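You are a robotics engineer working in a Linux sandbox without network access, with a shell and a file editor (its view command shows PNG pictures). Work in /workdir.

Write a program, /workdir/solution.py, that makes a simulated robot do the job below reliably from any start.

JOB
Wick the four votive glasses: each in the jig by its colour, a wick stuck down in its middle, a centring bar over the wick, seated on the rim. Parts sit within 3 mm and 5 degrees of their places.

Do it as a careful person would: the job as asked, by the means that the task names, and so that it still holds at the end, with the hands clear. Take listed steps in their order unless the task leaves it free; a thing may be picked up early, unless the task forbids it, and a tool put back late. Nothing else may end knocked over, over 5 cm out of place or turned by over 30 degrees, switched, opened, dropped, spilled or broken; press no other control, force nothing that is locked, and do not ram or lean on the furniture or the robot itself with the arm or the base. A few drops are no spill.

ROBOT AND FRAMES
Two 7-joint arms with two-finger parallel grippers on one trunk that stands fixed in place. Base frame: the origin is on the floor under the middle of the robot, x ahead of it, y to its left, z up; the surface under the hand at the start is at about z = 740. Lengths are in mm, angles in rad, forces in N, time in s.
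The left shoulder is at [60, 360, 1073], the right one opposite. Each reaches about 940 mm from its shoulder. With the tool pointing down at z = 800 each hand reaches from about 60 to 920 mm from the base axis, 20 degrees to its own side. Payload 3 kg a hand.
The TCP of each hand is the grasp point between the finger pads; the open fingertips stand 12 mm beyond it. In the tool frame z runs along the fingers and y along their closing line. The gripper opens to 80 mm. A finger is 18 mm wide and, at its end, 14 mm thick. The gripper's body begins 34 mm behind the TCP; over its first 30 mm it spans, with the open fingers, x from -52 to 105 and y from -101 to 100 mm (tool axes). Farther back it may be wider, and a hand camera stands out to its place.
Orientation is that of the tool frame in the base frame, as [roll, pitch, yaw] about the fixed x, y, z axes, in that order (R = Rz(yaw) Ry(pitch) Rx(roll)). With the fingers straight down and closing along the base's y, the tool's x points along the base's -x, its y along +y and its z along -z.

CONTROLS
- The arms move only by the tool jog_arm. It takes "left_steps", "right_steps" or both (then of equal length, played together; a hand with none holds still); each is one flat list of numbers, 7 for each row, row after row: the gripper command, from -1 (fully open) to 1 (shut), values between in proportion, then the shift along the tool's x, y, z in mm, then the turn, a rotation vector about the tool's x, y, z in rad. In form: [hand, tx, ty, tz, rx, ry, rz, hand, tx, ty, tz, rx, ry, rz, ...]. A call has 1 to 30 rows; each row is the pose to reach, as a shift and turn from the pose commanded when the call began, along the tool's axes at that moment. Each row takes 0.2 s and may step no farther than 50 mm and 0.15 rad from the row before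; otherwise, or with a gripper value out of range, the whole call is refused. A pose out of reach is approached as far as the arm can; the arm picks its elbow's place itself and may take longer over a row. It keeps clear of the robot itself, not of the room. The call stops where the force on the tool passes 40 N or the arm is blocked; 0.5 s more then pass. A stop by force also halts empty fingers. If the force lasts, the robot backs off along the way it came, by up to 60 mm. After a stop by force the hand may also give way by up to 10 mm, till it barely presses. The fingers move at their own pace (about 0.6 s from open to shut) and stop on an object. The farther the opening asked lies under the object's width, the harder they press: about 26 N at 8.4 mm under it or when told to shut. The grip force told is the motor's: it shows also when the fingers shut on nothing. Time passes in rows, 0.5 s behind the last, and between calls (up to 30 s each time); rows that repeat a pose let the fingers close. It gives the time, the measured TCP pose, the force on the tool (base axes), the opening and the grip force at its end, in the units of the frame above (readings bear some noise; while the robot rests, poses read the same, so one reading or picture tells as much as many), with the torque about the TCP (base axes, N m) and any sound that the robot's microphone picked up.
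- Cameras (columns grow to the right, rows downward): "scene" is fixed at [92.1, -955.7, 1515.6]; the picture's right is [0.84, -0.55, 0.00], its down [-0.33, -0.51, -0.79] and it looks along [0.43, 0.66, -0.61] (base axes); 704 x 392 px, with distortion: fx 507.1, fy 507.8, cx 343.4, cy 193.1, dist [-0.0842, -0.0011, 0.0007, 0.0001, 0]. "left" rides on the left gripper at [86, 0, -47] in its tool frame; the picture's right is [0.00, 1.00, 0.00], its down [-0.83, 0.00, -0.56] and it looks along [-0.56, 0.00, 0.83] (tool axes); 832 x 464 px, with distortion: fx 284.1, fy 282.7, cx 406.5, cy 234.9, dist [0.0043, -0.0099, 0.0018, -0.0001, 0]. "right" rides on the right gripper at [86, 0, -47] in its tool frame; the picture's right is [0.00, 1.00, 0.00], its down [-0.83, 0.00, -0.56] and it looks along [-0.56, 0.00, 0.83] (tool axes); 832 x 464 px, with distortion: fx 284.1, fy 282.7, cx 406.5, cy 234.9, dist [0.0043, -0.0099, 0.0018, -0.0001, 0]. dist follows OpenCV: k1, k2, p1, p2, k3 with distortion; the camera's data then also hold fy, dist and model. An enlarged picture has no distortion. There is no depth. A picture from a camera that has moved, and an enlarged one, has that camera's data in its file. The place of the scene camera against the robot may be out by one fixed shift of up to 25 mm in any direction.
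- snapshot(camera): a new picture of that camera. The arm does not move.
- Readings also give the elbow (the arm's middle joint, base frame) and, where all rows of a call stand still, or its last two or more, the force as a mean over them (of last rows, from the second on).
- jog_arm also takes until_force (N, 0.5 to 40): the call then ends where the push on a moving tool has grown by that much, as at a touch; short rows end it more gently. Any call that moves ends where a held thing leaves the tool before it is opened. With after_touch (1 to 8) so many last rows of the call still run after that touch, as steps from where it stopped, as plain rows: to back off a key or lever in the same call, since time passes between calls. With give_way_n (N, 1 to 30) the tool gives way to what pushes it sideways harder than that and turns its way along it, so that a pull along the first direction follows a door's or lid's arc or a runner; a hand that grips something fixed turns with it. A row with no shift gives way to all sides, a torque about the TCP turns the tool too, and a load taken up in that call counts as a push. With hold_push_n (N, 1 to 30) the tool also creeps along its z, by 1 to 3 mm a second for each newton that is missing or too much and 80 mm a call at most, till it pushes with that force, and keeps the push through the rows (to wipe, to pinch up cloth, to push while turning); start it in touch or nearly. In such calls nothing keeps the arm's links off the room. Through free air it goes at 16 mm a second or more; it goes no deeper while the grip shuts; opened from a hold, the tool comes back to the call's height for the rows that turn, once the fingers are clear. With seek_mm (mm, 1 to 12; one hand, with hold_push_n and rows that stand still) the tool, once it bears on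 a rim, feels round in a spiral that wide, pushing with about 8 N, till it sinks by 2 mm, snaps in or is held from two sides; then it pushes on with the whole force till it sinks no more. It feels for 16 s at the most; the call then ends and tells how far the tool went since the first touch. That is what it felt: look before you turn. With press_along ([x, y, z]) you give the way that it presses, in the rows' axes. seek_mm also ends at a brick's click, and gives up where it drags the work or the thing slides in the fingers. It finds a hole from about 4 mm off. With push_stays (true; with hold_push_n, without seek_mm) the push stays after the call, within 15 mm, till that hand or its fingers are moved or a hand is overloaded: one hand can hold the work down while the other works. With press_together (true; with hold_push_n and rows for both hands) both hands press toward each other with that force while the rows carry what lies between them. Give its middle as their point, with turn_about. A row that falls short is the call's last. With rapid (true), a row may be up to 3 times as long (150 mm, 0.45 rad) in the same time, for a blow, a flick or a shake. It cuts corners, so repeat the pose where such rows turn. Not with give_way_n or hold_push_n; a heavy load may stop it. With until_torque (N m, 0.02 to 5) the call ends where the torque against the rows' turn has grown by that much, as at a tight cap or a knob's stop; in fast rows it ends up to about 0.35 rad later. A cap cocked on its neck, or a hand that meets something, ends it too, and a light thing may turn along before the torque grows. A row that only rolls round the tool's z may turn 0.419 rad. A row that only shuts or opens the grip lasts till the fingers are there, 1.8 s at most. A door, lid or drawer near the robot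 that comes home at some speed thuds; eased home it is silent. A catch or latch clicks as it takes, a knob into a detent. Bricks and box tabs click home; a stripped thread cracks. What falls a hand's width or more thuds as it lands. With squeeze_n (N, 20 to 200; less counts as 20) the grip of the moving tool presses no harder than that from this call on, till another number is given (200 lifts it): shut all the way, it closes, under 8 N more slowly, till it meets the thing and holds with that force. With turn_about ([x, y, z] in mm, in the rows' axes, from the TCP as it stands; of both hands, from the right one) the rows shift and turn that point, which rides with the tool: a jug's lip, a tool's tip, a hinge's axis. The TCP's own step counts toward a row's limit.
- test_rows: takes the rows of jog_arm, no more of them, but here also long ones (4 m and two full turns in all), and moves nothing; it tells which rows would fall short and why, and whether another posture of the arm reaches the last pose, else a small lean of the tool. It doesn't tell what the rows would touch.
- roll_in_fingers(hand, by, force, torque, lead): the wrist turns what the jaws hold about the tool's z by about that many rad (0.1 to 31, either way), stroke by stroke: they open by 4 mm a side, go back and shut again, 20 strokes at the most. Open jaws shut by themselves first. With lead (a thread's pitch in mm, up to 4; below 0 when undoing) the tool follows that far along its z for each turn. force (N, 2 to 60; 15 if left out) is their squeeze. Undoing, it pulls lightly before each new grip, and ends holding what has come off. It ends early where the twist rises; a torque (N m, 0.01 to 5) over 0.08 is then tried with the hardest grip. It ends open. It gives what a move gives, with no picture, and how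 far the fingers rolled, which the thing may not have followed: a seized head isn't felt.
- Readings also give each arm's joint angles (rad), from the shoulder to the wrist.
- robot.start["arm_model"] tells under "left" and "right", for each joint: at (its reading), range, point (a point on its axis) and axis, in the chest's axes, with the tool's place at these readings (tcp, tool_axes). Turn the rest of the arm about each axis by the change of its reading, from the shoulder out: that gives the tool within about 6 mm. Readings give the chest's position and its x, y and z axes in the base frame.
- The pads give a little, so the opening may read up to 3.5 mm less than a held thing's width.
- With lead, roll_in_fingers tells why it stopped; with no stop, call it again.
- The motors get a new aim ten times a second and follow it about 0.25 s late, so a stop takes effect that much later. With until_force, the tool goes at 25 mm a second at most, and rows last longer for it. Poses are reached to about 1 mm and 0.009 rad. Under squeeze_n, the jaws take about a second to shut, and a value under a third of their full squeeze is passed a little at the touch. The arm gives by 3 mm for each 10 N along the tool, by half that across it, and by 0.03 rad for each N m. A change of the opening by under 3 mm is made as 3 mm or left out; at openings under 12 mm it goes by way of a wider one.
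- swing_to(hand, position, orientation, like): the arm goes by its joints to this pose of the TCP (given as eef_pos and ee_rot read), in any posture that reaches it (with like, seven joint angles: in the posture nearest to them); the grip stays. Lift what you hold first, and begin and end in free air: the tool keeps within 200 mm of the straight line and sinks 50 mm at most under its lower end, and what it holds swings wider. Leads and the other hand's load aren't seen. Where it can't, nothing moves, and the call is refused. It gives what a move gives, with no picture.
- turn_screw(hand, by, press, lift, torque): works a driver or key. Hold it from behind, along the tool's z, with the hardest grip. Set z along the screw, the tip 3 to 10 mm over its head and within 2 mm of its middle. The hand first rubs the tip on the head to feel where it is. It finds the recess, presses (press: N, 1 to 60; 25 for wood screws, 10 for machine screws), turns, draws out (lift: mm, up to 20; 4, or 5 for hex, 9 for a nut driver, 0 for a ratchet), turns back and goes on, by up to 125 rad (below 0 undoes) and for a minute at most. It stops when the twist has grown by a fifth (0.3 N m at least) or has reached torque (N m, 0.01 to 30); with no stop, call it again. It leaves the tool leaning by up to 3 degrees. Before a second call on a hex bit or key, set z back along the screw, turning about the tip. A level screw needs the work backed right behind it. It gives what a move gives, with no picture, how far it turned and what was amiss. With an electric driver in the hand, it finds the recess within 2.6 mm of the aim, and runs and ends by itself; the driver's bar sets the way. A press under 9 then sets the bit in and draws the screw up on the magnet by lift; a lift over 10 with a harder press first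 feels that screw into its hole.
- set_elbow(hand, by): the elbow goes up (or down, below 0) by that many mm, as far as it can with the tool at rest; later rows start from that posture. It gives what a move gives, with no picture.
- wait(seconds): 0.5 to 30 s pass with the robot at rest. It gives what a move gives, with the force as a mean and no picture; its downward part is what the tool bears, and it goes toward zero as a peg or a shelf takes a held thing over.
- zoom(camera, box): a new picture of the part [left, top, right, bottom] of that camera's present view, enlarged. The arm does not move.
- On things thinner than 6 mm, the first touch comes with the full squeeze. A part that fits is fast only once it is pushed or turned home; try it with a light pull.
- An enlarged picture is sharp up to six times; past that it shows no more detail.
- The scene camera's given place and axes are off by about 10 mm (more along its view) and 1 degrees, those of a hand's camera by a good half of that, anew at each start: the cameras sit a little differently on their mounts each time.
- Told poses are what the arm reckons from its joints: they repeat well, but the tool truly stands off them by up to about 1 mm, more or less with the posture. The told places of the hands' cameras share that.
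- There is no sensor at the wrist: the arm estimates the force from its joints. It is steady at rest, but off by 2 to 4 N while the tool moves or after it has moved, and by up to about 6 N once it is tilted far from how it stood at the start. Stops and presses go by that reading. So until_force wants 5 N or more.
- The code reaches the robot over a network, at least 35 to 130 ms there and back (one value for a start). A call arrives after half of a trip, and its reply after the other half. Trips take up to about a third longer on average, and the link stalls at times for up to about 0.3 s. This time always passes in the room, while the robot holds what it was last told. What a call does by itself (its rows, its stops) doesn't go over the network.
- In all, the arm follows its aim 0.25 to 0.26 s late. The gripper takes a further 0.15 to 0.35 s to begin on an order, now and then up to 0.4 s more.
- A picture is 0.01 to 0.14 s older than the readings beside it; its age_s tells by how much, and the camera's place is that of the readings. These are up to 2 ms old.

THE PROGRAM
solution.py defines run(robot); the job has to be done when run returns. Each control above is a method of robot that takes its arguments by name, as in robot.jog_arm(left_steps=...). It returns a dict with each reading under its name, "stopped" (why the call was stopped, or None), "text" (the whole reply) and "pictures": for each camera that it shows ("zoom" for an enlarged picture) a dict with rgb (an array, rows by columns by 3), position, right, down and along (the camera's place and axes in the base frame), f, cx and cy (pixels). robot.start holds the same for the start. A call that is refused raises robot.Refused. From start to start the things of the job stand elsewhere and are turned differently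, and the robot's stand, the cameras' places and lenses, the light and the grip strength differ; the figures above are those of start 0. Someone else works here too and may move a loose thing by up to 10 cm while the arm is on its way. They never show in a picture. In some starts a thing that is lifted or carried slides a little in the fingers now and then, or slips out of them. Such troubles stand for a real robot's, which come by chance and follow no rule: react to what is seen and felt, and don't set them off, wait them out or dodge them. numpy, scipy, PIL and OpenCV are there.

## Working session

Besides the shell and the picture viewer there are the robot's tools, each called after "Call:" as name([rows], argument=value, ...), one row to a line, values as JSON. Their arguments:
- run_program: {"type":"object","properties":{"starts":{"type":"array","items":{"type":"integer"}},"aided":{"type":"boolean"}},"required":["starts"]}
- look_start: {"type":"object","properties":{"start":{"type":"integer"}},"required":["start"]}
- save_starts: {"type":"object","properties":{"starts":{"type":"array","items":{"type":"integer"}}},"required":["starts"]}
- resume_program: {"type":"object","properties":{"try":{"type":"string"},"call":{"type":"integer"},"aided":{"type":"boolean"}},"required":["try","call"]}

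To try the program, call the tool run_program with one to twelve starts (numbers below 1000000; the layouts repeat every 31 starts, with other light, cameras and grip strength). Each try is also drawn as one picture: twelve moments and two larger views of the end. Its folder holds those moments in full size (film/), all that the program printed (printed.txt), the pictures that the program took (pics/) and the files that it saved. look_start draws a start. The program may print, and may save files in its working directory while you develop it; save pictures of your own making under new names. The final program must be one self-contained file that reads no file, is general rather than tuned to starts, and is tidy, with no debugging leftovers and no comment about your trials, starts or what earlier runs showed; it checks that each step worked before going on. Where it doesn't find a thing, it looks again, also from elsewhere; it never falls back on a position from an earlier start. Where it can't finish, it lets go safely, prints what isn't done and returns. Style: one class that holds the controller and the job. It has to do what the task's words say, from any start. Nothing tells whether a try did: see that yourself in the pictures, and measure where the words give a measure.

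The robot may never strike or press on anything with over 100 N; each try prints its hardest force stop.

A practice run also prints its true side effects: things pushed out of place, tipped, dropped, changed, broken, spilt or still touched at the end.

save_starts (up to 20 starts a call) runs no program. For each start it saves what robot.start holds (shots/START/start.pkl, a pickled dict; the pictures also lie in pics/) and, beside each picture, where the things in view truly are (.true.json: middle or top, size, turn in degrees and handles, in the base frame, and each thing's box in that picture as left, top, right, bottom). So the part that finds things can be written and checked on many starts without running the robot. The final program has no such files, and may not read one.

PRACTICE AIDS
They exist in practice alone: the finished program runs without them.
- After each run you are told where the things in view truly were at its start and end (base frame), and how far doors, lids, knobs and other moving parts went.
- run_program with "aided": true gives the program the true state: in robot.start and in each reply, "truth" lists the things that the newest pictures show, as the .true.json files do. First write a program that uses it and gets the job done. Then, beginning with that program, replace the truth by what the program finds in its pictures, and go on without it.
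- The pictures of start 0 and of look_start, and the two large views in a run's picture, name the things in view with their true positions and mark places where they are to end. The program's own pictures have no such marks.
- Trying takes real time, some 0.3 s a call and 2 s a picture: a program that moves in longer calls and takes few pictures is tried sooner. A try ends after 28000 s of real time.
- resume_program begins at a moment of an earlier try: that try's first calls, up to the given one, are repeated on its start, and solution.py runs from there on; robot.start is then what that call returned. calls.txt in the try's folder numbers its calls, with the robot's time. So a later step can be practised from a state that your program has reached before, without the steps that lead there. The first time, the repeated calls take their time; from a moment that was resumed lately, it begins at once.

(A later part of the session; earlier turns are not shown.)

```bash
            self.set_opening(hand, grasp.opening)
            raise Setback(f"the fingers did not close on the {thing.kind}")

        # Shutting the fingers has centred and squared the thing between them.
        R, p = self.measured(hand)
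        yaw = self.pose(hand)[3]
        square = turn(UP, wrap(yaw - heading(thing.R), np.pi / 2))
        self.loose = [t for t in self.loose if t is not thing]
        arm.held = Record(kind=thing.kind, colour=thing.colour, R=arm.R.T @ square @ thing.R,
                          p=(thing.p - p) @ R * (1, 0, 1), width=grasp.width)

    def check_hold(self, hand):
        held = self.arms[hand].held
        if held and self.width(hand) < max(held.width - 6, 0.4):
            self.arms[hand].held = None
            raise Setback(f"a {held.kind} slipped out of the fingers")

    def poses_to_set(self, hand, spot, yaws):
        """The poses that stand the held thing upright on a spot, one for each yaw of the hand."""
        held = self.arms[hand].held
        poses = grid([0], [0], [0], yaws, [np.arctan2(-held.R[0, 2], -held.R[2, 2])]).reshape(-1, 5)
        poses[:, :3] = spot - tool_axes(poses) @ held.p
        return poses

    def release_opening(self, hand):
        return min(self.arms[hand].held.width + 12, FULL_OPENING)

    def best_setting(self, hand, spot, without=(), facing=None):
        """The best of those poses, or None; `facing` is the heading that the thing must have."""
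        yaws = np.radians(np.arange(-270, 271, 10.0))
        if facing is not None:
            level = tool_axes(self.poses_to_set(hand, spot, [0])[0]) @ self.arms[hand].held.R
            yaws = wrap(facing - heading(level), np.pi) + np.pi * np.arange(-1, 2)
        poses = self.poses_to_set(hand, spot, yaws)
        cost = self.costs(hand, poses, self.release_opening(hand), without)
        return poses[cost.argmin()] if np.isfinite(cost.min()) else None

    def let_go(self, hand, rise):
        """Open the fingers and rise clear; gives the thing as it was left."""
        arm, (R, p), opening = self.arms[hand], self.measured(hand), self.release_opening(hand)
        held, arm.held = arm.held, None
        self.set_opening(hand, opening)
        self.move(hand, raised(self.pose(hand), rise), 12.0)
        return Record(kind=held.kind, colour=held.colour, R=turn(UP, heading(R @ held.R)),
                      p=p + R @ held.p)

    def set_aside(self, hand):
        """Stand the held thing on free table before the jig, where the right hand reaches it."""
        held = self.arms[hand].held
        spots = self.jig.p + grid(np.arange(-190, -100, 20.0), np.arange(-240, 241, 20.0),
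                                  [0]).reshape(-1, 3)
        room = np.min([gaps_to_block(spots, block) for block in self.blocks()], 0)
        reach = np.max([np.linalg.norm((spots - self.arms[h].shoulder)[:, :2], axis=1)
                        for h in (hand, "right")], 0)
        cost = (np.linalg.norm(spots - self.arms[hand].p, axis=1) + 10 * np.maximum(95 - room, 0)
                + 5 * np.maximum(reach - 700, 0) + 5 * np.maximum(spots[:, 1] - 20, 0))
        for k in np.argsort(cost):
            pose = self.best_setting(hand, spots[k]) if room[k] > 50 else None
            if pose is not None:
                break
        else:
            raise Setback(f"there is no free place for a {held.kind}")
        self.travel(hand, raised(pose, 20))
        self.lower(hand, 26)
        thing = self.let_go(hand, 45)
        thing.p[2] = TABLE_Z
        self.loose.append(thing)
        return thing

    # ------------------------------------------------------------ the three steps

    def seat_of(self, pocket, jig):
        return jig.p + jig.R @ (POCKET_X, pocket.y, POCKET_FLOOR)

    def aim(self, hand, spot, above):
        """Bring the held thing upright to `above` mm over a spot; gives the pose that sets it."""
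        pose = self.poses_to_set(hand, spot, [self.pose(hand)[3]])[0]
        self.move(hand, raised(pose, above), 10.0)
        return pose

    def take_easiest(self, kind):
        options = [(self.best_grasp("right", t), t) for t in self.loose if t.kind == kind]
        options = [(grasp.cost + t.p[0] / 1000, t) for grasp, t in options if grasp]
        if not options:
            raise Setback(f"no {kind} was found within reach")
        self.pick("right", min(options, key=lambda option: option[0])[1])

    def seat_glass(self, pockets):
        options = []
        for pocket, glass, hand in itertools.product(pockets, self.loose, HANDS):
            if glass.colour != pocket.colour or (hand == "right" and glass.p[1] > 110):
                continue
            grasp = self.best_grasp(hand, glass)
            span = self.seat_of(pocket, self.jig) - self.arms[hand].shoulder
            direct = np.linalg.norm(span[:2]) < 780
            if grasp and (direct or hand == "left"):
                options.append((grasp.cost + glass.p[0] / 300 + (0 if direct else 0.6),
                                pocket, glass, hand, direct))
        if not options:
            raise Setback("no glass was found within reach")
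        _, pocket, glass, hand, direct = min(options, key=lambda option: option[0])
        arm = self.arms[hand]
        self.pick(hand, glass)
        seat = self.seat_of(pocket, arm.jig)
        pose = self.best_setting(hand, seat) if direct else None
        if pose is None:
            self.set_aside(hand)
            return
        depth = JIG_HEIGHT - POCKET_FLOOR
        self.travel(hand, raised(pose, depth + 18))
        view = self.look(hand)
        jig = fit([view], jig_outline, standing(arm.jig.p, heading(arm.jig.R)), (3, 3), (1, 1))
        self.sight_held(view, arm.held)
        seat = self.seat_of(pocket, jig if jig.support > 0.3 else arm.jig)
        pose = self.aim(hand, seat, depth + 5)
        self.lower(hand, depth + 12)
        if self.measured(hand)[1][2] > pose[2] + 3:
            self.press(hand, 10, seek_mm=4)
        if self.measured(hand)[1][2] > pose[2] + 9:
            raise Setback(f"the {pocket.colour} glass did not go into its pocket")
        glass = self.let_go(hand, 55)
        glass.p = seat
        if not (self.sight_rim(self.look(hand, seat + GLASS_HEIGHT * UP, 45), glass)
                and np.linalg.norm(glass.p - seat) < 2.5):
            raise Setback(f"the {pocket.colour} glass does not sit in its pocket")
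        pocket.parts["glass"] = glass

    def sight_rim(self, view, glass):
        found = fit([view], rim_outline, standing(glass.p), (4, 4), (0.5, 0.5))
        if found.support > 0.4:
            glass.p = found.p
        return found.support > 0.4

    def stick_wick(self, pockets):
        hand, pocket = "right", max(pockets, key=lambda k: self.seat_of(k, self.jig)[1])
        arm, glass = self.arms[hand], pocket.parts["glass"]
        self.take_easiest("wick")
        pose = self.best_setting(hand, glass.p + GLASS_FLOOR * UP, [glass])
        if pose is None:
            self.set_aside(hand)
            return
        depth = GLASS_HEIGHT - GLASS_FLOOR
        self.travel(hand, raised(pose, depth + 18))
        view = self.look(hand, [glass.p + GLASS_HEIGHT * UP, arm.p - 35 * UP], 34)
        if not self.sight_rim(view, glass):
            raise Setback(f"the {pocket.colour} glass is not in its pocket")
        self.sight_held(view, arm.held)
        pose = self.aim(hand, glass.p + GLASS_FLOOR * UP, depth + 6)
        self.move(hand, raised(pose, 14), 12.0)
        if not self.lower(hand, 24, 5.5) or self.press(hand, 8) < 4:
            raise Setback("the wick did not come down on the floor of the glass")
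        wick = self.let_go(hand, 45)

        # With the camera straight over the glass, its floor and the tab are in sight.
        over = np.r_[0, 0, 0, self.pose(hand)[3], -0.3]
        over[:3] = glass.p + 215 * UP - tool_axes(over) @ CAMERA_AT
        self.travel(hand, over)
        view = self.look(hand, glass.p + GLASS_HEIGHT * UP, 36)
        self.sight_rim(view, glass)
        tab = fit([view], tab_outline, standing(glass.p + GLASS_FLOOR * UP), (14, 14), (0.7, 0.7))
        wick.p = tab.p
        pocket.parts["wick"] = wick

    def lay_bar(self, pockets):
        hand, pocket = "right", max(pockets, key=lambda k: self.seat_of(k, self.jig)[1])
        arm, glass, wick = self.arms[hand], pocket.parts["glass"], pocket.parts["wick"]
        self.take_easiest("bar")
        rest = (GLASS_HEIGHT - BAR_BOSS) * UP
        pose = self.best_setting(hand, glass.p + rest, [glass, wick], heading(self.jig.R))
        if pose is None or arm.held.width > 2 * BAR_HALF[1] or abs(pose[4]) > 0.3:
            self.set_aside(hand)
            return
        depth = GLASS_FLOOR + WICK_HEIGHT - rest[2]
        self.travel(hand, raised(pose, depth + 16))
        view = self.look(hand, [glass.p + rest, arm.p], 38)
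        self.sight_held(view, arm.held)
        pose = self.aim(hand, glass.p + rest, depth + 6)
        self.lower(hand, depth + 12, 6.0)
        if abs(self.measured(hand)[1][2] - pose[2]) > 5:
            raise Setback("the bar did not go down over the wick")
        bar = self.let_go(hand, 50)
        bar.p[2] = glass.p[2] + rest[2]
        view = self.look(hand, [bar.p, wick.p + WICK_HEIGHT * UP], 42)
        self.sight(view, bar, 5)
        pocket.parts["bar"] = bar

    def recover(self):
        for hand in HANDS:
            if self.pose(hand)[2] < TABLE_Z + 130:
                self.move(hand, raised(self.pose(hand), 40), 10.0)
            if self.arms[hand].held:
                self.set_aside(hand)

    def work(self):
        self.find_fixtures()
        self.survey()
        steps = (self.seat_glass, self.stick_wick, self.lay_bar)
        for done, step in enumerate(steps):
            setbacks = 0
            for _ in range(16):
                pockets = [pocket for pocket in self.pockets if len(pocket.parts) == done]
                if not pockets or setbacks > 3:
                    break
                try:
                    step(pockets)
                except Setback as setback:
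                    print(f"Looking again: {setback}.")
                    setbacks += 1
                    self.recover()
                    self.survey()

    def run(self):
        try:
            self.work()
        except (Setback, self.robot.Refused) as trouble:
            print(f"Giving up: {trouble}.")
        for hand in HANDS:
            self.travel(hand, HOME[hand])
        for pocket in self.pockets:
            missing = [kind for kind in ("glass", "wick", "bar") if kind not in pocket.parts]
            if missing:
                print(f"Not done at the {pocket.colour} pocket: {', '.join(missing)}.")


def run(robot):
    VotiveJob(robot).run()
E
python3 - <<'E'
s=open('src/p2.py').read()
a=s.index('def find_jig'); b=s.index('def calibrate')
s=s[:a]+'''def find_dots(view, R, p):
    """The pixels of those of the jig's dots that show, given its rough frame."""
    spots = [find_dot(view, p + R @ (DOT_X, y, JIG_HEIGHT)) for y in POCKET_YS]
    dots = {i: project(view, spot) for i, (spot, contrast) in enumerate(spots) if contrast > 0.08}
    return Record(R=R, p=p, dots=dots, contrast=sum(contrast for _, contrast in spots))


def find_jig(view):
    """The wooden jig's rough frame and its dots, or None."""
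    points = level_grid(WORK_CENTRE, WORK_HALF, 4, TABLE_Z + JIG_HEIGHT)
    colours, _ = colours_at(view, points)
    wood = ramp(colours[..., 0] - colours[..., 1], 0.12, 0.27) * ramp(colours[..., 0], 0.05, 0.12)
    score, yaws = best_oblongs(wood, JIG_HALF, (0, 24), 4, 60)
    for at in peaks(score, 0.4, 30, 3):
        jig = max((find_dots(view, turn(UP, yaws[at] + flip), points[at] - JIG_HEIGHT * UP)
                   for flip in (0, np.pi)), key=lambda way: way.contrast)
        if len(jig.dots) >= 3:
            return jig
    return None


'''+s[b:]
s=s.replace("level_grid(near, (30, 30), 1, near[2])","level_grid(near, (38, 38), 1, near[2])")
open('src/p2.py','w').write(s)
s=open('src/p4.py').read()
s=s.replace('''                rough = find_jig(view, self.jig)
                if rough:''','''                rough = find_dots(view, self.jig.R, self.jig.p)
                if len(rough.dots) >= 2:''')
open('src/p4.py','w').write(s)
E
cat > src/dbg.py <<'E'


# ---- development wrapper (not part of the final program)
import pickle as _pk, time as _time, traceback as _tb
np.set_printoptions(precision=2, suppress=True, linewidth=250)
_S = Record(log=None, calls=0, t=0, views=[], job=None, truth=None)
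def _log(*a):
    print(f"[{_S.calls} {_S.t:.0f}s]", *a, file=_S.log, flush=True)
class _Proxy:
    def __init__(s, r): s._r = r; s.start = r.start; s.Refused = r.Refused
    def __getattr__(s, n):
        def f(**kw):
            _S.calls += 1
            r = getattr(s._r, n)(**kw)
            _S.t = r.get('time_s', _S.t)
            if n in ('snapshot', 'zoom'): _S.truth = r.get('truth')
            else:
                x = [l for l in r['text'].split('\n') if not l.startswith(('left_', 'right_', 'chest', 'time', 'right joints', 'left joints'))]
                h = 'left' if 'left_steps' in kw else 'right'
                o = {k: v for k, v in kw.items() if not k.endswith(('steps', 'along'))}
                _log('  jog', h, len(kw.get(h + '_steps', [])) // 7, o or '', r.get(h + '_eef_pos'), 'F', r.get(h + '_contact_force'), 'w', r.get(h + '_gripper_width'), r.get(h + '_gripper_force'), 'q', np.array(r.get(h + '_joint angles')), *[('TOUCH' if 'as much as was asked' in l else 'MSG ' + l) for l in x])
            return r
        return f
_mv = make_view
def make_view(picture, camera, opening):
    v = _mv(picture, camera, opening); v.n = _S.calls
    _S.views.append(dict(n=_S.calls, pic={k: x for k, x in picture.items() if k != 'rgb'}, offset=camera.offset, mount=camera.mount.copy(), table=getattr(camera, 'table', None), opening=opening, truth=_S.truth,
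        hand=[h for h in HANDS if _S.job.arms[h].camera is camera][0], held={h: a.held and dict(vars(a.held)) for h, a in _S.job.arms.items()}))
    v.truth = _S.truth
    return v
def _true(v, kind, R, p):
    T = [t for t in (getattr(v, 'truth', None) or []) if kind in t['name']]
    if not T: return ''
    c = p + R[:, 2] * {'glass': 31, 'wick': 46, 'bar': 8}[kind]
    t = min(T, key=lambda t: np.linalg.norm(c - t['centre']))
    return f"ERR {c - t['centre']} truetilt {t['tilt']}" + (f" dyaw {np.degrees(wrap(heading(R) - np.radians(t['yaw']), np.pi)):.1f}" if kind == 'bar' else '')
_fit = fit
def fit(views, shape, frame, spans, steps, *a, **k):
    import sys
    r = _fit(views, shape, frame, spans, steps, *a, **k)
    who = sys._getframe(1).f_code.co_name
    if not who.startswith('find'):
        n = shape.__name__.split('_')[0]; kind = {'rim': 'glass', 'tab': 'wick'}.get(n, n)
        _log(' fit', who, n, 'x', r.x, 'p', r.p, 'tilt %.1f yaw %.1f' % (np.degrees(np.arccos(min(1, r.R[2, 2]))), np.degrees(heading(r.R))), 'sup %.2f' % r.support, _true(views[0], kind, r.R, r.p) if kind in ('glass', 'wick', 'bar') else '')
    return r
_cal = calibrate
def calibrate(s):
    r = _cal(s); m = s[0][0].camera.mount
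    _log('calib', [len(j.dots) for _, j in s], m[:3], np.degrees(m[3:]), 'jig', r.p, '%.2f' % np.degrees(heading(r.R)), 'sup %.2f' % r.support); return r
def _d(x):
    if isinstance(x, Record): return f"{getattr(x, 'colour', '') or ''}{getattr(x, 'kind', '')}{getattr(x, 'p', '')}" if not hasattr(x, 'image') else 'view'
    if isinstance(x, (list, tuple)): return '[' + ' '.join(map(_d, x)) + ']'
    return str(x)
def _wrap(n):
    f = getattr(VotiveJob, n)
    def g(self, *a, **k):
        _log('>', n, *map(_d, a))
        try: r = f(self, *a, **k)
        except Setback as e:
            if not hasattr(e, 'seen'): _log('SETBACK', n, e); e.seen = 1
            raise
        if n == 'survey': _log('found', *[f"{_d(t)}{'' if t.R[2,2]>.9 else 'LYING'}{getattr(t,'merit',0):.2f}" for t in sorted(self.loose, key=lambda t: t.kind)])
        if n == 'pick': _log('picked', self.pose(a[0]), 'held', self.arms[a[0]].held.p, 'w', self.width(a[0]))
        return r
    setattr(VotiveJob, n, g)
for _n in 'survey pick set_aside seat_glass stick_wick lay_bar recover let_go press inspect'.split():
    if hasattr(VotiveJob, _n): _wrap(_n)
_trk = VotiveJob.track
def _track(self, hand, asked):
    R, p = self.measured(hand)
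    _S.inno.append(np.r_[_S.calls, p - asked[:3], Rotation.from_matrix(R @ tool_axes(asked).T).as_rotvec(), bool(self.reading['stopped']), posture(self.arms[hand], asked[None]).roll[0] - self.reading[hand + '_joint angles'][6], posture(self.arms[hand], asked[None]).spare[0]])
    _trk(self, hand, asked)
VotiveJob.track = _track
def run(robot):
    _S.log = open('log.txt', 'w'); _S.inno = []; t0 = _time.time(); c0 = _time.process_time()
    try:
        _S.job = VotiveJob(_Proxy(robot)); _S.job.run()
    except Exception:
        _log(_tb.format_exc()); raise
    finally:
        j = _S.job
        _log('END', sum(len(k.parts) for k in j.pockets), 'real %.0f cpu %.0f' % (_time.time() - t0, _time.process_time() - c0))
        _pk.dump(dict(views=_S.views, inno=np.array(_S.inno), jig=j.jig and (j.jig.R, j.jig.p), leaflet=j.leaflet and (j.leaflet.R, j.leaflet.p), mounts={h: a.camera.mount for h, a in j.arms.items()}, tables={h: getattr(a.camera, 'table', None) for h, a in j.arms.items()},
                 parts=[{n: (t.R, t.p) for n, t in k.parts.items()} for k in j.pockets]), open('dbg.pkl', 'wb'))
E
cat > build.sh <<'E'
#!/bin/bash
cd /workdir; cat src/p1.py src/p2.py src/p3.py src/p4.py > solution.py
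[ "$1" = final ] || cat src/dbg.py >> solution.py
python3 -c "import solution"
E
chmod +x build.sh; ./build.sh
cat > dev/t_plan.py <<'E'
import sys; sys.path.insert(0,'.')
for k in '1234': exec(open(f'src/p{k}.py').read())
import pickle,json,time
np.set_printoptions(precision=2,suppress=True,linewidth=200)
def mk(s):
    d=pickle.load(open(f'shots/{s}/start.pkl','rb'))
    job=VotiveJob(Record(start=d,snapshot=lambda camera:d))
    cam=job.arms['right'].camera; v=make_view(d['pictures']['right'],cam,80); cam.table=table_colour(v)
    job.jig=calibrate([(v,find_jig(v))]); job.leaflet=find_leaflet([v],job.jig)
    T={(t['name'],tuple(t['centre'])):t for c in ('scene','left','right') for t in json.load(open(f'shots/{s}/pics/000_{c}.true.json'))['things']}
    for t in T.values():
        k=t['name'].split()[-1]
        if k in('glass','wick','bar'): job.loose.append(Record(kind=k,colour=t['name'].split()[0] if k=='glass' else None,R=turn(UP,np.radians(t['yaw'])),p=np.r_[t['centre'][:2],t['foot_top_z'][0]]))
    return job
if __name__=='__main__':
  for s in range(31):
    job=mk(s); o=[]
    for kind in ('glass','wick','bar'):
        h='left' if kind=='glass' else 'right'
        for t in sorted([t for t in job.loose if t.kind==kind],key=lambda t:t.p[0]):
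            t0=time.time(); g=job.best_grasp(h,t)
            if g is None: o.append(f'{kind}{t.p[:2]} NONE')
            elif g.cost>1.3: o.append(f'{kind} w{g.width:.0f} y{np.degrees(g.pose[3]):.0f} l{np.degrees(g.pose[4]):.0f} sp{posture(job.arms[h],g.pose[None]).spare[0]:.0f} c{job.clearance(h,g.pose[None],g.opening,[t])[0]:.0f}')
            job.loose=[x for x in job.loose if x is not t]
        job.pockets=[Record(y=y,parts={k:Record(kind=k,R=np.eye(3),p=job.jig.p+(8,y,z)) for k,z in (('glass',8),('wick',14))}) for y in POCKET_YS]
    if o: print(s,*o,sep=' | ')
E
python3 dev/t_plan.py
```

```text
4 | glass[826.  -7.] NONE | wick[ 914. -355.] NONE | bar w18 y-83 l-10 sp236 c7
6 | bar[ 869. -598.] NONE
7 | bar[ 898. -571.] NONE
9 | bar w18 y6 l5 sp3 c24
12 | bar[ 898. -533.] NONE
14 | bar w18 y-97 l0 sp2 c24
15 | bar[ 894. -575.] NONE
16 | glass[ 783. -113.] NONE
19 | bar[ 883. -566.] NONE
24 | bar[ 816. -786.] NONE | bar w18 y56 l0 sp13 c3
26 | bar[ 851. -753.] NONE
27 | glass[890.  46.] NONE
```

```bash
cd /workdir; ls; cat build.sh; cat src/p1.py
```

```text
build.sh
dev
pics
runs
shots
solution.py
src
start0
#!/bin/bash
cd /workdir; cat src/p1.py src/p2.py src/p3.py src/p4.py > solution.py
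[ "$1" = final ] || cat src/dbg.py >> solution.py
python3 -c "import solution"
"""Wick four votive glasses: glasses into the jig, then the wicks, then the centring bars.

Lengths are in mm and angles in rad. A hand's pose is [x, y, z, yaw, lean]: with yaw and
lean at zero the fingers point down and close along the base's y, and lean turns them about
their closing line, away from the hand camera. A thing has a frame (R, p) in the middle of
its underside, with z up when it stands.
"""
import itertools
from types import SimpleNamespace as Record

import cv2
import numpy as np
from scipy.optimize import least_squares, linear_sum_assignment
from scipy.spatial.transform import Rotation

HANDS = ("left", "right")
UP = np.array([0.0, 0.0, 1.0])
TABLE_Z = 740.0
WORK_CENTRE, WORK_HALF = (650.0, -230.0), (370.0, 690.0)

JIG_HALF, JIG_HEIGHT = (49.0, 168.0), 22.0
POCKET_X, POCKET_YS, POCKET_FLOOR = 8.0, (-126.0, -42.0, 42.0, 126.0), 8.0
DOT_X, DOT_RADIUS = -36.0, 8.4
GLASS_RADIUS, GLASS_BORE, GLASS_HEIGHT, GLASS_FLOOR = 27.0, 24.0, 62.0, 6.0
WICK_RADIUS, WICK_HEIGHT, TAB_RADIUS, TAB_HEIGHT = 1.5, 92.0, 10.0, 1.2
BAR_HALF, BAR_HEIGHT, BAR_BOSS, SLOT_HALF = (36.0, 9.0), 16.0, 4.0, (6.0, 2.5)
BOARD_HEIGHT = 4.0
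LEAFLET_HALF, LEAFLET_LENGTH, LEAFLET_LEAN, LEAFLET_DEPTH = 210.0, 302.0, 0.51, 195.0

# Tints: log(red / green) and log(blue / green), less those of the table.
TINTS = {"yellow": (0.24, -0.51), "blue": (-0.13, 0.29),
         "pink": (0.36, 0.11), "green": (-0.22, -0.15)}

CAMERA_AT = np.array([86.0, 0.0, -47.5])
CAMERA_AXES = np.array([[0.0, 1.0, 0.0], [-0.8268, 0.0, -0.5625], [-0.5625, 0.0, 0.8268]]).T
FULL_OPENING = 80.0
PAD_AT = np.array([0.0, 0.0, 3.0])

HOME = {"left": (390, 370, 1060, 0, 0), "right": (390, -500, 1060, 0, 0)}
LOOKOUTS = {"left": [(410, 90, 1080, 0, 0), (610, 110, 1040, 0, 0)],
            "right": [(450, -260, 1090, 0, 0), (620, -540, 1035, 0, -0.15), (440, -560, 1035, 0, -0.15)]}


# ---------------------------------------------------------------- geometry

def unit(v):
    return v / (np.linalg.norm(v, axis=-1, keepdims=True) + 1e-9)


def wrap(angle, period=2 * np.pi):
    return (angle + period / 2) % period - period / 2


def turn(axis, angles):
    """Rotation matrices about one axis."""
    return Rotation.from_rotvec(np.multiply.outer(angles, axis)).as_matrix()


def heading(R):
    return np.arctan2(R[1, 0], R[0, 0])


def tool_axes(poses):
    """The tool's orientation for one pose or many."""
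    poses = np.asarray(poses)
    c, s = np.cos(poses[..., 3]), np.sin(poses[..., 3])
    cl, sl = np.cos(poses[..., 4]), np.sin(poses[..., 4])
    return np.stack([np.stack([-cl * c, -cl * s, -sl], -1), np.stack([-s, c, 0 * c], -1),
                     np.stack([sl * c, sl * s, -cl], -1)], -1)


def raised(pose, by):
    return pose + np.multiply.outer(by, [0, 0, 1, 0, 0])


def grid(*axes):
    return np.stack(np.meshgrid(*axes, indexing="ij"), -1)


# ---------------------------------------------------------------- outlines
# An outline lists a thing's visible edges as rows of [point, tangent] in its own frame,
# for a camera at `eye` in that frame.

def circle(x, y, z, radius, count):
    a = np.linspace(0, 2 * np.pi, count, endpoint=False)
    return np.c_[x + radius * np.cos(a), y + radius * np.sin(a), z + 0 * a,
                 -np.sin(a), np.cos(a), 0 * a]


def line(start, end, count):
    along = np.subtract(end, start)
    points = start + np.outer((np.arange(count) + 1) / (count + 1), along)
    return np.c_[points, np.tile(unit(along), (count, 1))]


def rectangle(half, z, counts):
    x, y = half
    return np.vstack([line((-x, k * y, z), (x, k * y, z), counts[0]) for k in (-1, 1)]
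                     + [line((k * x, -y, z), (k * x, y, z), counts[1]) for k in (-1, 1)])


def flanks(eye, radius, low, high, count):
    """The two silhouette lines of an upright cylinder."""
    distance = np.hypot(eye[0], eye[1])
    if distance < radius + 15:
        return np.empty((0, 6))
    angles = np.arctan2(eye[1], eye[0]) + np.array([-1, 1]) * np.arccos(radius / distance)
    return np.vstack([line((x, y, low), (x, y, high), count)
                      for x, y in radius * np.c_[np.cos(angles), np.sin(angles)]])


def rim_outline(eye):
    return np.vstack([circle(0, 0, GLASS_HEIGHT, r, 48) for r in (GLASS_RADIUS, GLASS_BORE)])


def glass_outline(eye):
    foot = circle(0, 0, 0.5, GLASS_RADIUS, 48)
    foot = foot[((eye[:2] - foot[:, :2]) * foot[:, :2]).sum(1) > 0]
    return np.vstack([rim_outline(eye), foot, flanks(eye, GLASS_RADIUS, 0, GLASS_HEIGHT, 12)])


def tab_outline(eye):
    return circle(0, 0, TAB_HEIGHT, TAB_RADIUS, 40)


def wick_outline(eye):
    return np.vstack([tab_outline(eye), flanks(eye, WICK_RADIUS, 6, WICK_HEIGHT, 16)])


def wick_end_outline(eye):
    return np.vstack([circle(0, 0, WICK_HEIGHT, WICK_RADIUS, 8),
                      flanks(eye, WICK_RADIUS, WICK_HEIGHT - 22, WICK_HEIGHT, 12)])


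def bar_outline(eye):
    lower = rectangle(BAR_HALF, BAR_BOSS, (20, 6))
    outward = np.sign(lower[:, :2]) * np.abs(lower[:, [4, 3]])
    facing = (unit(eye - lower[:, :3])[:, :2] * outward).sum(1) > 0.1
    lower[np.abs(lower[:, 0]) < 19, 2] = 0
    return np.vstack([rectangle(BAR_HALF, BAR_HEIGHT, (20, 8)), lower[facing],
                      rectangle(SLOT_HALF, BAR_HEIGHT, (8, 5))])


def jig_outline(eye):
    return np.vstack([rectangle(JIG_HALF, JIG_HEIGHT, (44, 16))]
                     + [circle(DOT_X, y, JIG_HEIGHT, DOT_RADIUS, 24) for y in POCKET_YS])


def leaflet_outline(eye):
    """The card's border and ruled panels; its frame is in the middle of its lower edge."""
    def at(y, t):
        return t * np.sin(LEAFLET_LEAN), y, 2 + t * np.cos(LEAFLET_LEAN)
    return np.vstack([line(at(-LEAFLET_HALF, t), at(LEAFLET_HALF, t), 20) for t in (0, 140)]
                     + [line(at(y, 0), at(y, 270), 10)
                        for y in (-LEAFLET_HALF, -67.3, 67.3, LEAFLET_HALF)])


# ---------------------------------------------------------------- camera
# A view is a picture with the tool's frame (R, p) and the record of its camera. The
# camera's `mount` is its shift and turn away from the nominal place on the hand.

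def tool_frame_of(picture):
    axes = np.array([picture["right"], picture["down"], picture["along"]]).T
    R = Rotation.from_matrix(axes @ CAMERA_AXES.T).as_matrix()
    return R, np.asarray(picture["position"]) - R @ CAMERA_AT


def make_view(picture, camera, opening):
    R, p = tool_frame_of(picture)
    image = cv2.GaussianBlur(np.asarray(picture["rgb"], np.float32), (0, 0), 0.8)
    view = Record(R=R, p=p + camera.offset, camera=camera, image=image, blurred={},
                  focal=np.array([picture["f"], picture.get("fy", picture["f"])]),
                  centre=np.array([picture["cx"], picture["cy"]]),
                  distortion=picture.get("dist", np.zeros(5)))
    log = np.log(image + 8)
    view.colour = np.dstack([log[..., 0] - log[..., 1], log[..., 2] - log[..., 1], log[..., 1]])

    # Edge directions as doubled angles, of a length that saturates for clear edges.
    gx, gy = (cv2.Sobel(image, cv2.CV_32F, *d, scale=1 / 8) for d in ((1, 0), (0, 1)))
    xx, yy, xy = (gx * gx).sum(2), (gy * gy).sum(2), (gx * gy).sum(2)
    grain = max(3.0, 5 * float(np.median((xx + yy)[::4, ::4])))
    view.edges = np.dstack([xx - yy, 2 * xy]) / (xx + yy + grain)[..., None]
    view.faint = np.sqrt(grain)

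    view.clear = np.zeros(image.shape[:2], np.float32)
    view.clear[4:-4, 4:-4] = 1
    sections = [(13, -0.3, 15), (-7, -0.3, 15), (-24, 7, 25), (-36, 7, 25)]
    for side, part in itertools.product((-1, 1), zip(sections, sections[1:])):
        corners = [(x, side * (opening / 2 + y), z)
                   for z, *ys in part for y in ys for x in (-10.5, 10.5)]
        pixels = project(view, view.p + np.array(corners) @ R.T)
        cv2.fillConvexPoly(view.clear, cv2.convexHull(pixels.astype(np.int32)), 0)
    view.edges *= view.clear[..., None]
    return view


def eye_of(view):
    return view.p + view.R @ (CAMERA_AT + view.camera.mount[:3])


def project(view, points):
    axes = view.R @ CAMERA_AXES @ Rotation.from_rotvec(view.camera.mount[3:]).as_matrix()
    q = (points - eye_of(view)) @ axes
    depth = np.maximum(q[..., 2], 1.0)
    x, y = np.clip(q[..., 0] / depth, -9, 9), np.clip(q[..., 1] / depth, -9, 9)
    if np.any(view.distortion):
        k1, k2, p1, p2, k3 = view.distortion
        r = np.minimum(x * x + y * y, 4.0)
        gain = 1 + r * (k1 + r * (k2 + r * k3))
        x, y = (x * gain + 2 * p1 * x * y + p2 * (r + 2 * x * x),
                y * gain + 2 * p2 * x * y + p1 * (r + 2 * y * y))
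    return np.stack([x, y], -1) * view.focal + view.centre


def sample(layer, pixels):
    """A picture layer's values at a two-dimensional array of pixels; zero outside it."""
    return cv2.remap(layer, pixels.astype(np.float32), None, cv2.INTER_LINEAR)


def level_grid(centre, half, step, z):
    xs, ys = (c + np.arange(-h, h + step / 2, step) for c, h in zip(centre, half))
    return grid(xs, ys, [z])[:, :, 0]


def colours_at(view, points):
    """Tints and log brightness against the table's, and whether the points are in sight."""
    pixels = project(view, points)
    seen = sample(view.clear, pixels)
    return (sample(view.colour, pixels) - view.camera.table) * seen[..., None], seen


def table_colour(view):
    pixels = project(view, level_grid(WORK_CENTRE, (200, 450), 5, TABLE_Z))
    return np.median(sample(view.colour, pixels)[sample(view.clear, pixels) > 0.9], axis=0)


def ramp(value, low, high):
    return np.clip((value - low) / (high - low), 0, 1).astype(np.float32)


def likeness(colours, tint):
    """From 0 to 1: how well colours match a tint, which glare may have paled."""
    length = np.linalg.norm(tint)
    along = colours[..., :2] @ np.array(tint) / length
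    across = np.abs(colours[..., :2] @ np.array([-tint[1], tint[0]])) / length
    return (ramp(along, 0.2 * length, 0.5 * length)
            * ramp(np.arctan2(across, along), 0.55, 0.3))


def peaks(score, least, apart, most):
    """Indices of the highest peaks of a map, at least `apart` cells from each other."""
    score, found = score.astype(np.float32), []
    while len(found) < most and score.max() > least:
        i, j = np.unravel_index(score.argmax(), score.shape)
        found.append((i, j))
        cv2.circle(score, (int(j), int(i)), int(apart), -1.0, -1)
    return found


def mean_over(layer, mask):
    return cv2.filter2D(layer, -1, (mask / mask.sum()).astype(np.float32),
                        borderType=cv2.BORDER_CONSTANT)


# ---------------------------------------------------------------- fitting outlines

def image_outline(view, outline, R, p):
    """Pixels and edge normals of an outline, for one frame or many."""
    R = np.swapaxes(R, -1, -2)
    points = outline[:, :3] @ R + p[..., None, :]
    pixels = project(view, points)
    along = unit(project(view, points + 0.2 * outline[:, 3:] @ R) - pixels)
    return pixels, along[..., ::-1] * (1, -1)


def agreement(view, outline, R, p, blur):
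    """For many frames: how well each outline point lies along an edge, and if it is in sight."""
    blur = round(min(max(blur, 0.5), 8.0) * 2) / 2
    if blur not in view.blurred:
        view.blurred[blur] = cv2.GaussianBlur(view.edges, (0, 0), blur)
    pixels, n = image_outline(view, outline, R, p)
    field = sample(view.blurred[blur], pixels)
    return (field[..., 0] * (n[..., 0] ** 2 - n[..., 1] ** 2)
            + field[..., 1] * 2 * n[..., 0] * n[..., 1]), sample(view.clear, pixels)


def nearest_edges(view, outline, R, p, reach):
    """The outline's points that have an edge within `reach` pixels, with edge and normal."""
    pixels, normals = image_outline(view, outline, R, p)
    steps = np.arange(-reach - 1, reach + 1.01, 0.5)
    across = pixels[:, None] + steps[:, None] * normals[:, None]
    along = (normals[:, ::-1] * (1, -1))[:, None]
    profile = sum(sample(view.image, across + k * along) for k in (-1.3, 0, 1.3)) / 3
    slope = np.linalg.norm(profile[:, 2:] - profile[:, :-2], axis=2)
    before, here, after = slope[:, :-2], slope[:, 1:-1], slope[:, 2:]
    strength = here * ((here > before) & (here >= after) & (here > view.faint))
    best = (np.sqrt(strength) * np.exp(-(steps[2:-2] / reach) ** 2)).argmax(1)
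    at = np.arange(len(best)), best
    bend = np.minimum(before[at] - 2 * here[at] + after[at], -1e-6)
    shift = steps[2:-2][best] + 0.25 * (before[at] - after[at]) / bend
    good = (strength[at] > 0) & (sample(view.clear, across).min(1) > 0.9)
    return outline[good, :3], (pixels + shift[:, None] * normals)[good], normals[good]


def scale_at(view, point):
    """Pixels to the mm at a point."""
    return view.focal[0] / np.linalg.norm(point - eye_of(view))


def outline_in(view, shape, R, p):
    return shape((eye_of(view) - p) @ R)


def refine(views, shape, frame, x, spread, reaches):
    """Least-squares fit of an outline to the edges near it; `frame` maps x to (R, p)."""
    for reach in reaches:
        R, p = frame(x)
        found = [nearest_edges(v, outline_in(v, shape, R, p), R, p, reach) for v in views]

        def misses(y):
            R, p = frame(y)
            return np.concatenate([((project(v, points @ R.T + p) - edges) * normals).sum(1)
                                   for v, (points, edges, normals) in zip(views, found)]
                                  + [y / spread])
        x = least_squares(misses, x, loss="cauchy", f_scale=reach / 4, x_scale=spread,
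                          max_nfev=15).x
    return x


def support(views, shape, R, p):
    """From 0 to 1: how much of an outline the pictures bear out."""
    parts = [agreement(v, outline_in(v, shape, R, p), R[None], p[None], 0.5) for v in views]
    score, seen = (np.hstack(part) for part in zip(*parts))
    return score.sum() / max(seen.sum(), 0.5 * seen.size)


def fit(views, shape, frame, spans, steps):
    """Search x within `spans` for the frame in which an outline fits best, then refine it."""
    trials = grid(*[np.arange(-round(s / d), round(s / d) + 1) * d
                    for s, d in zip(spans, steps)]).reshape(-1, len(spans))
    R, p = frame(np.zeros(len(spans)))
    score = -0.03 * ((trials / spans) ** 2).mean(1)
    for view in views:
        outline, blur = outline_in(view, shape, R, p), 0.5 * steps[0] * scale_at(view, p)
        for i in range(0, len(trials), 2000):
            chunk = slice(i, i + 2000)
            score[chunk] += agreement(view, outline, *frame(trials[chunk]), blur)[0].mean(1)
    reach = np.clip(1.2 * steps[0] * max(scale_at(v, p) for v in views), 2.5, 7)
    x = refine(views, shape, frame, trials[score.argmax()], np.array(spans, float),
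               (reach, 2.5, 2))
    R, p = frame(x)
    return Record(R=R, p=p, x=x, support=support(views, shape, R, p))


def standing(p, yaw=0.0):
    """Frames of an upright thing, by x = [shift in x, shift in y] and, if given, its turn."""
    def frame(x):
        angle = yaw + (x[..., 2] if x.shape[-1] > 2 else 0 * x[..., 0])
        return turn(UP, angle), p + x[..., :2] @ np.eye(3)[:2]
    return frame
```

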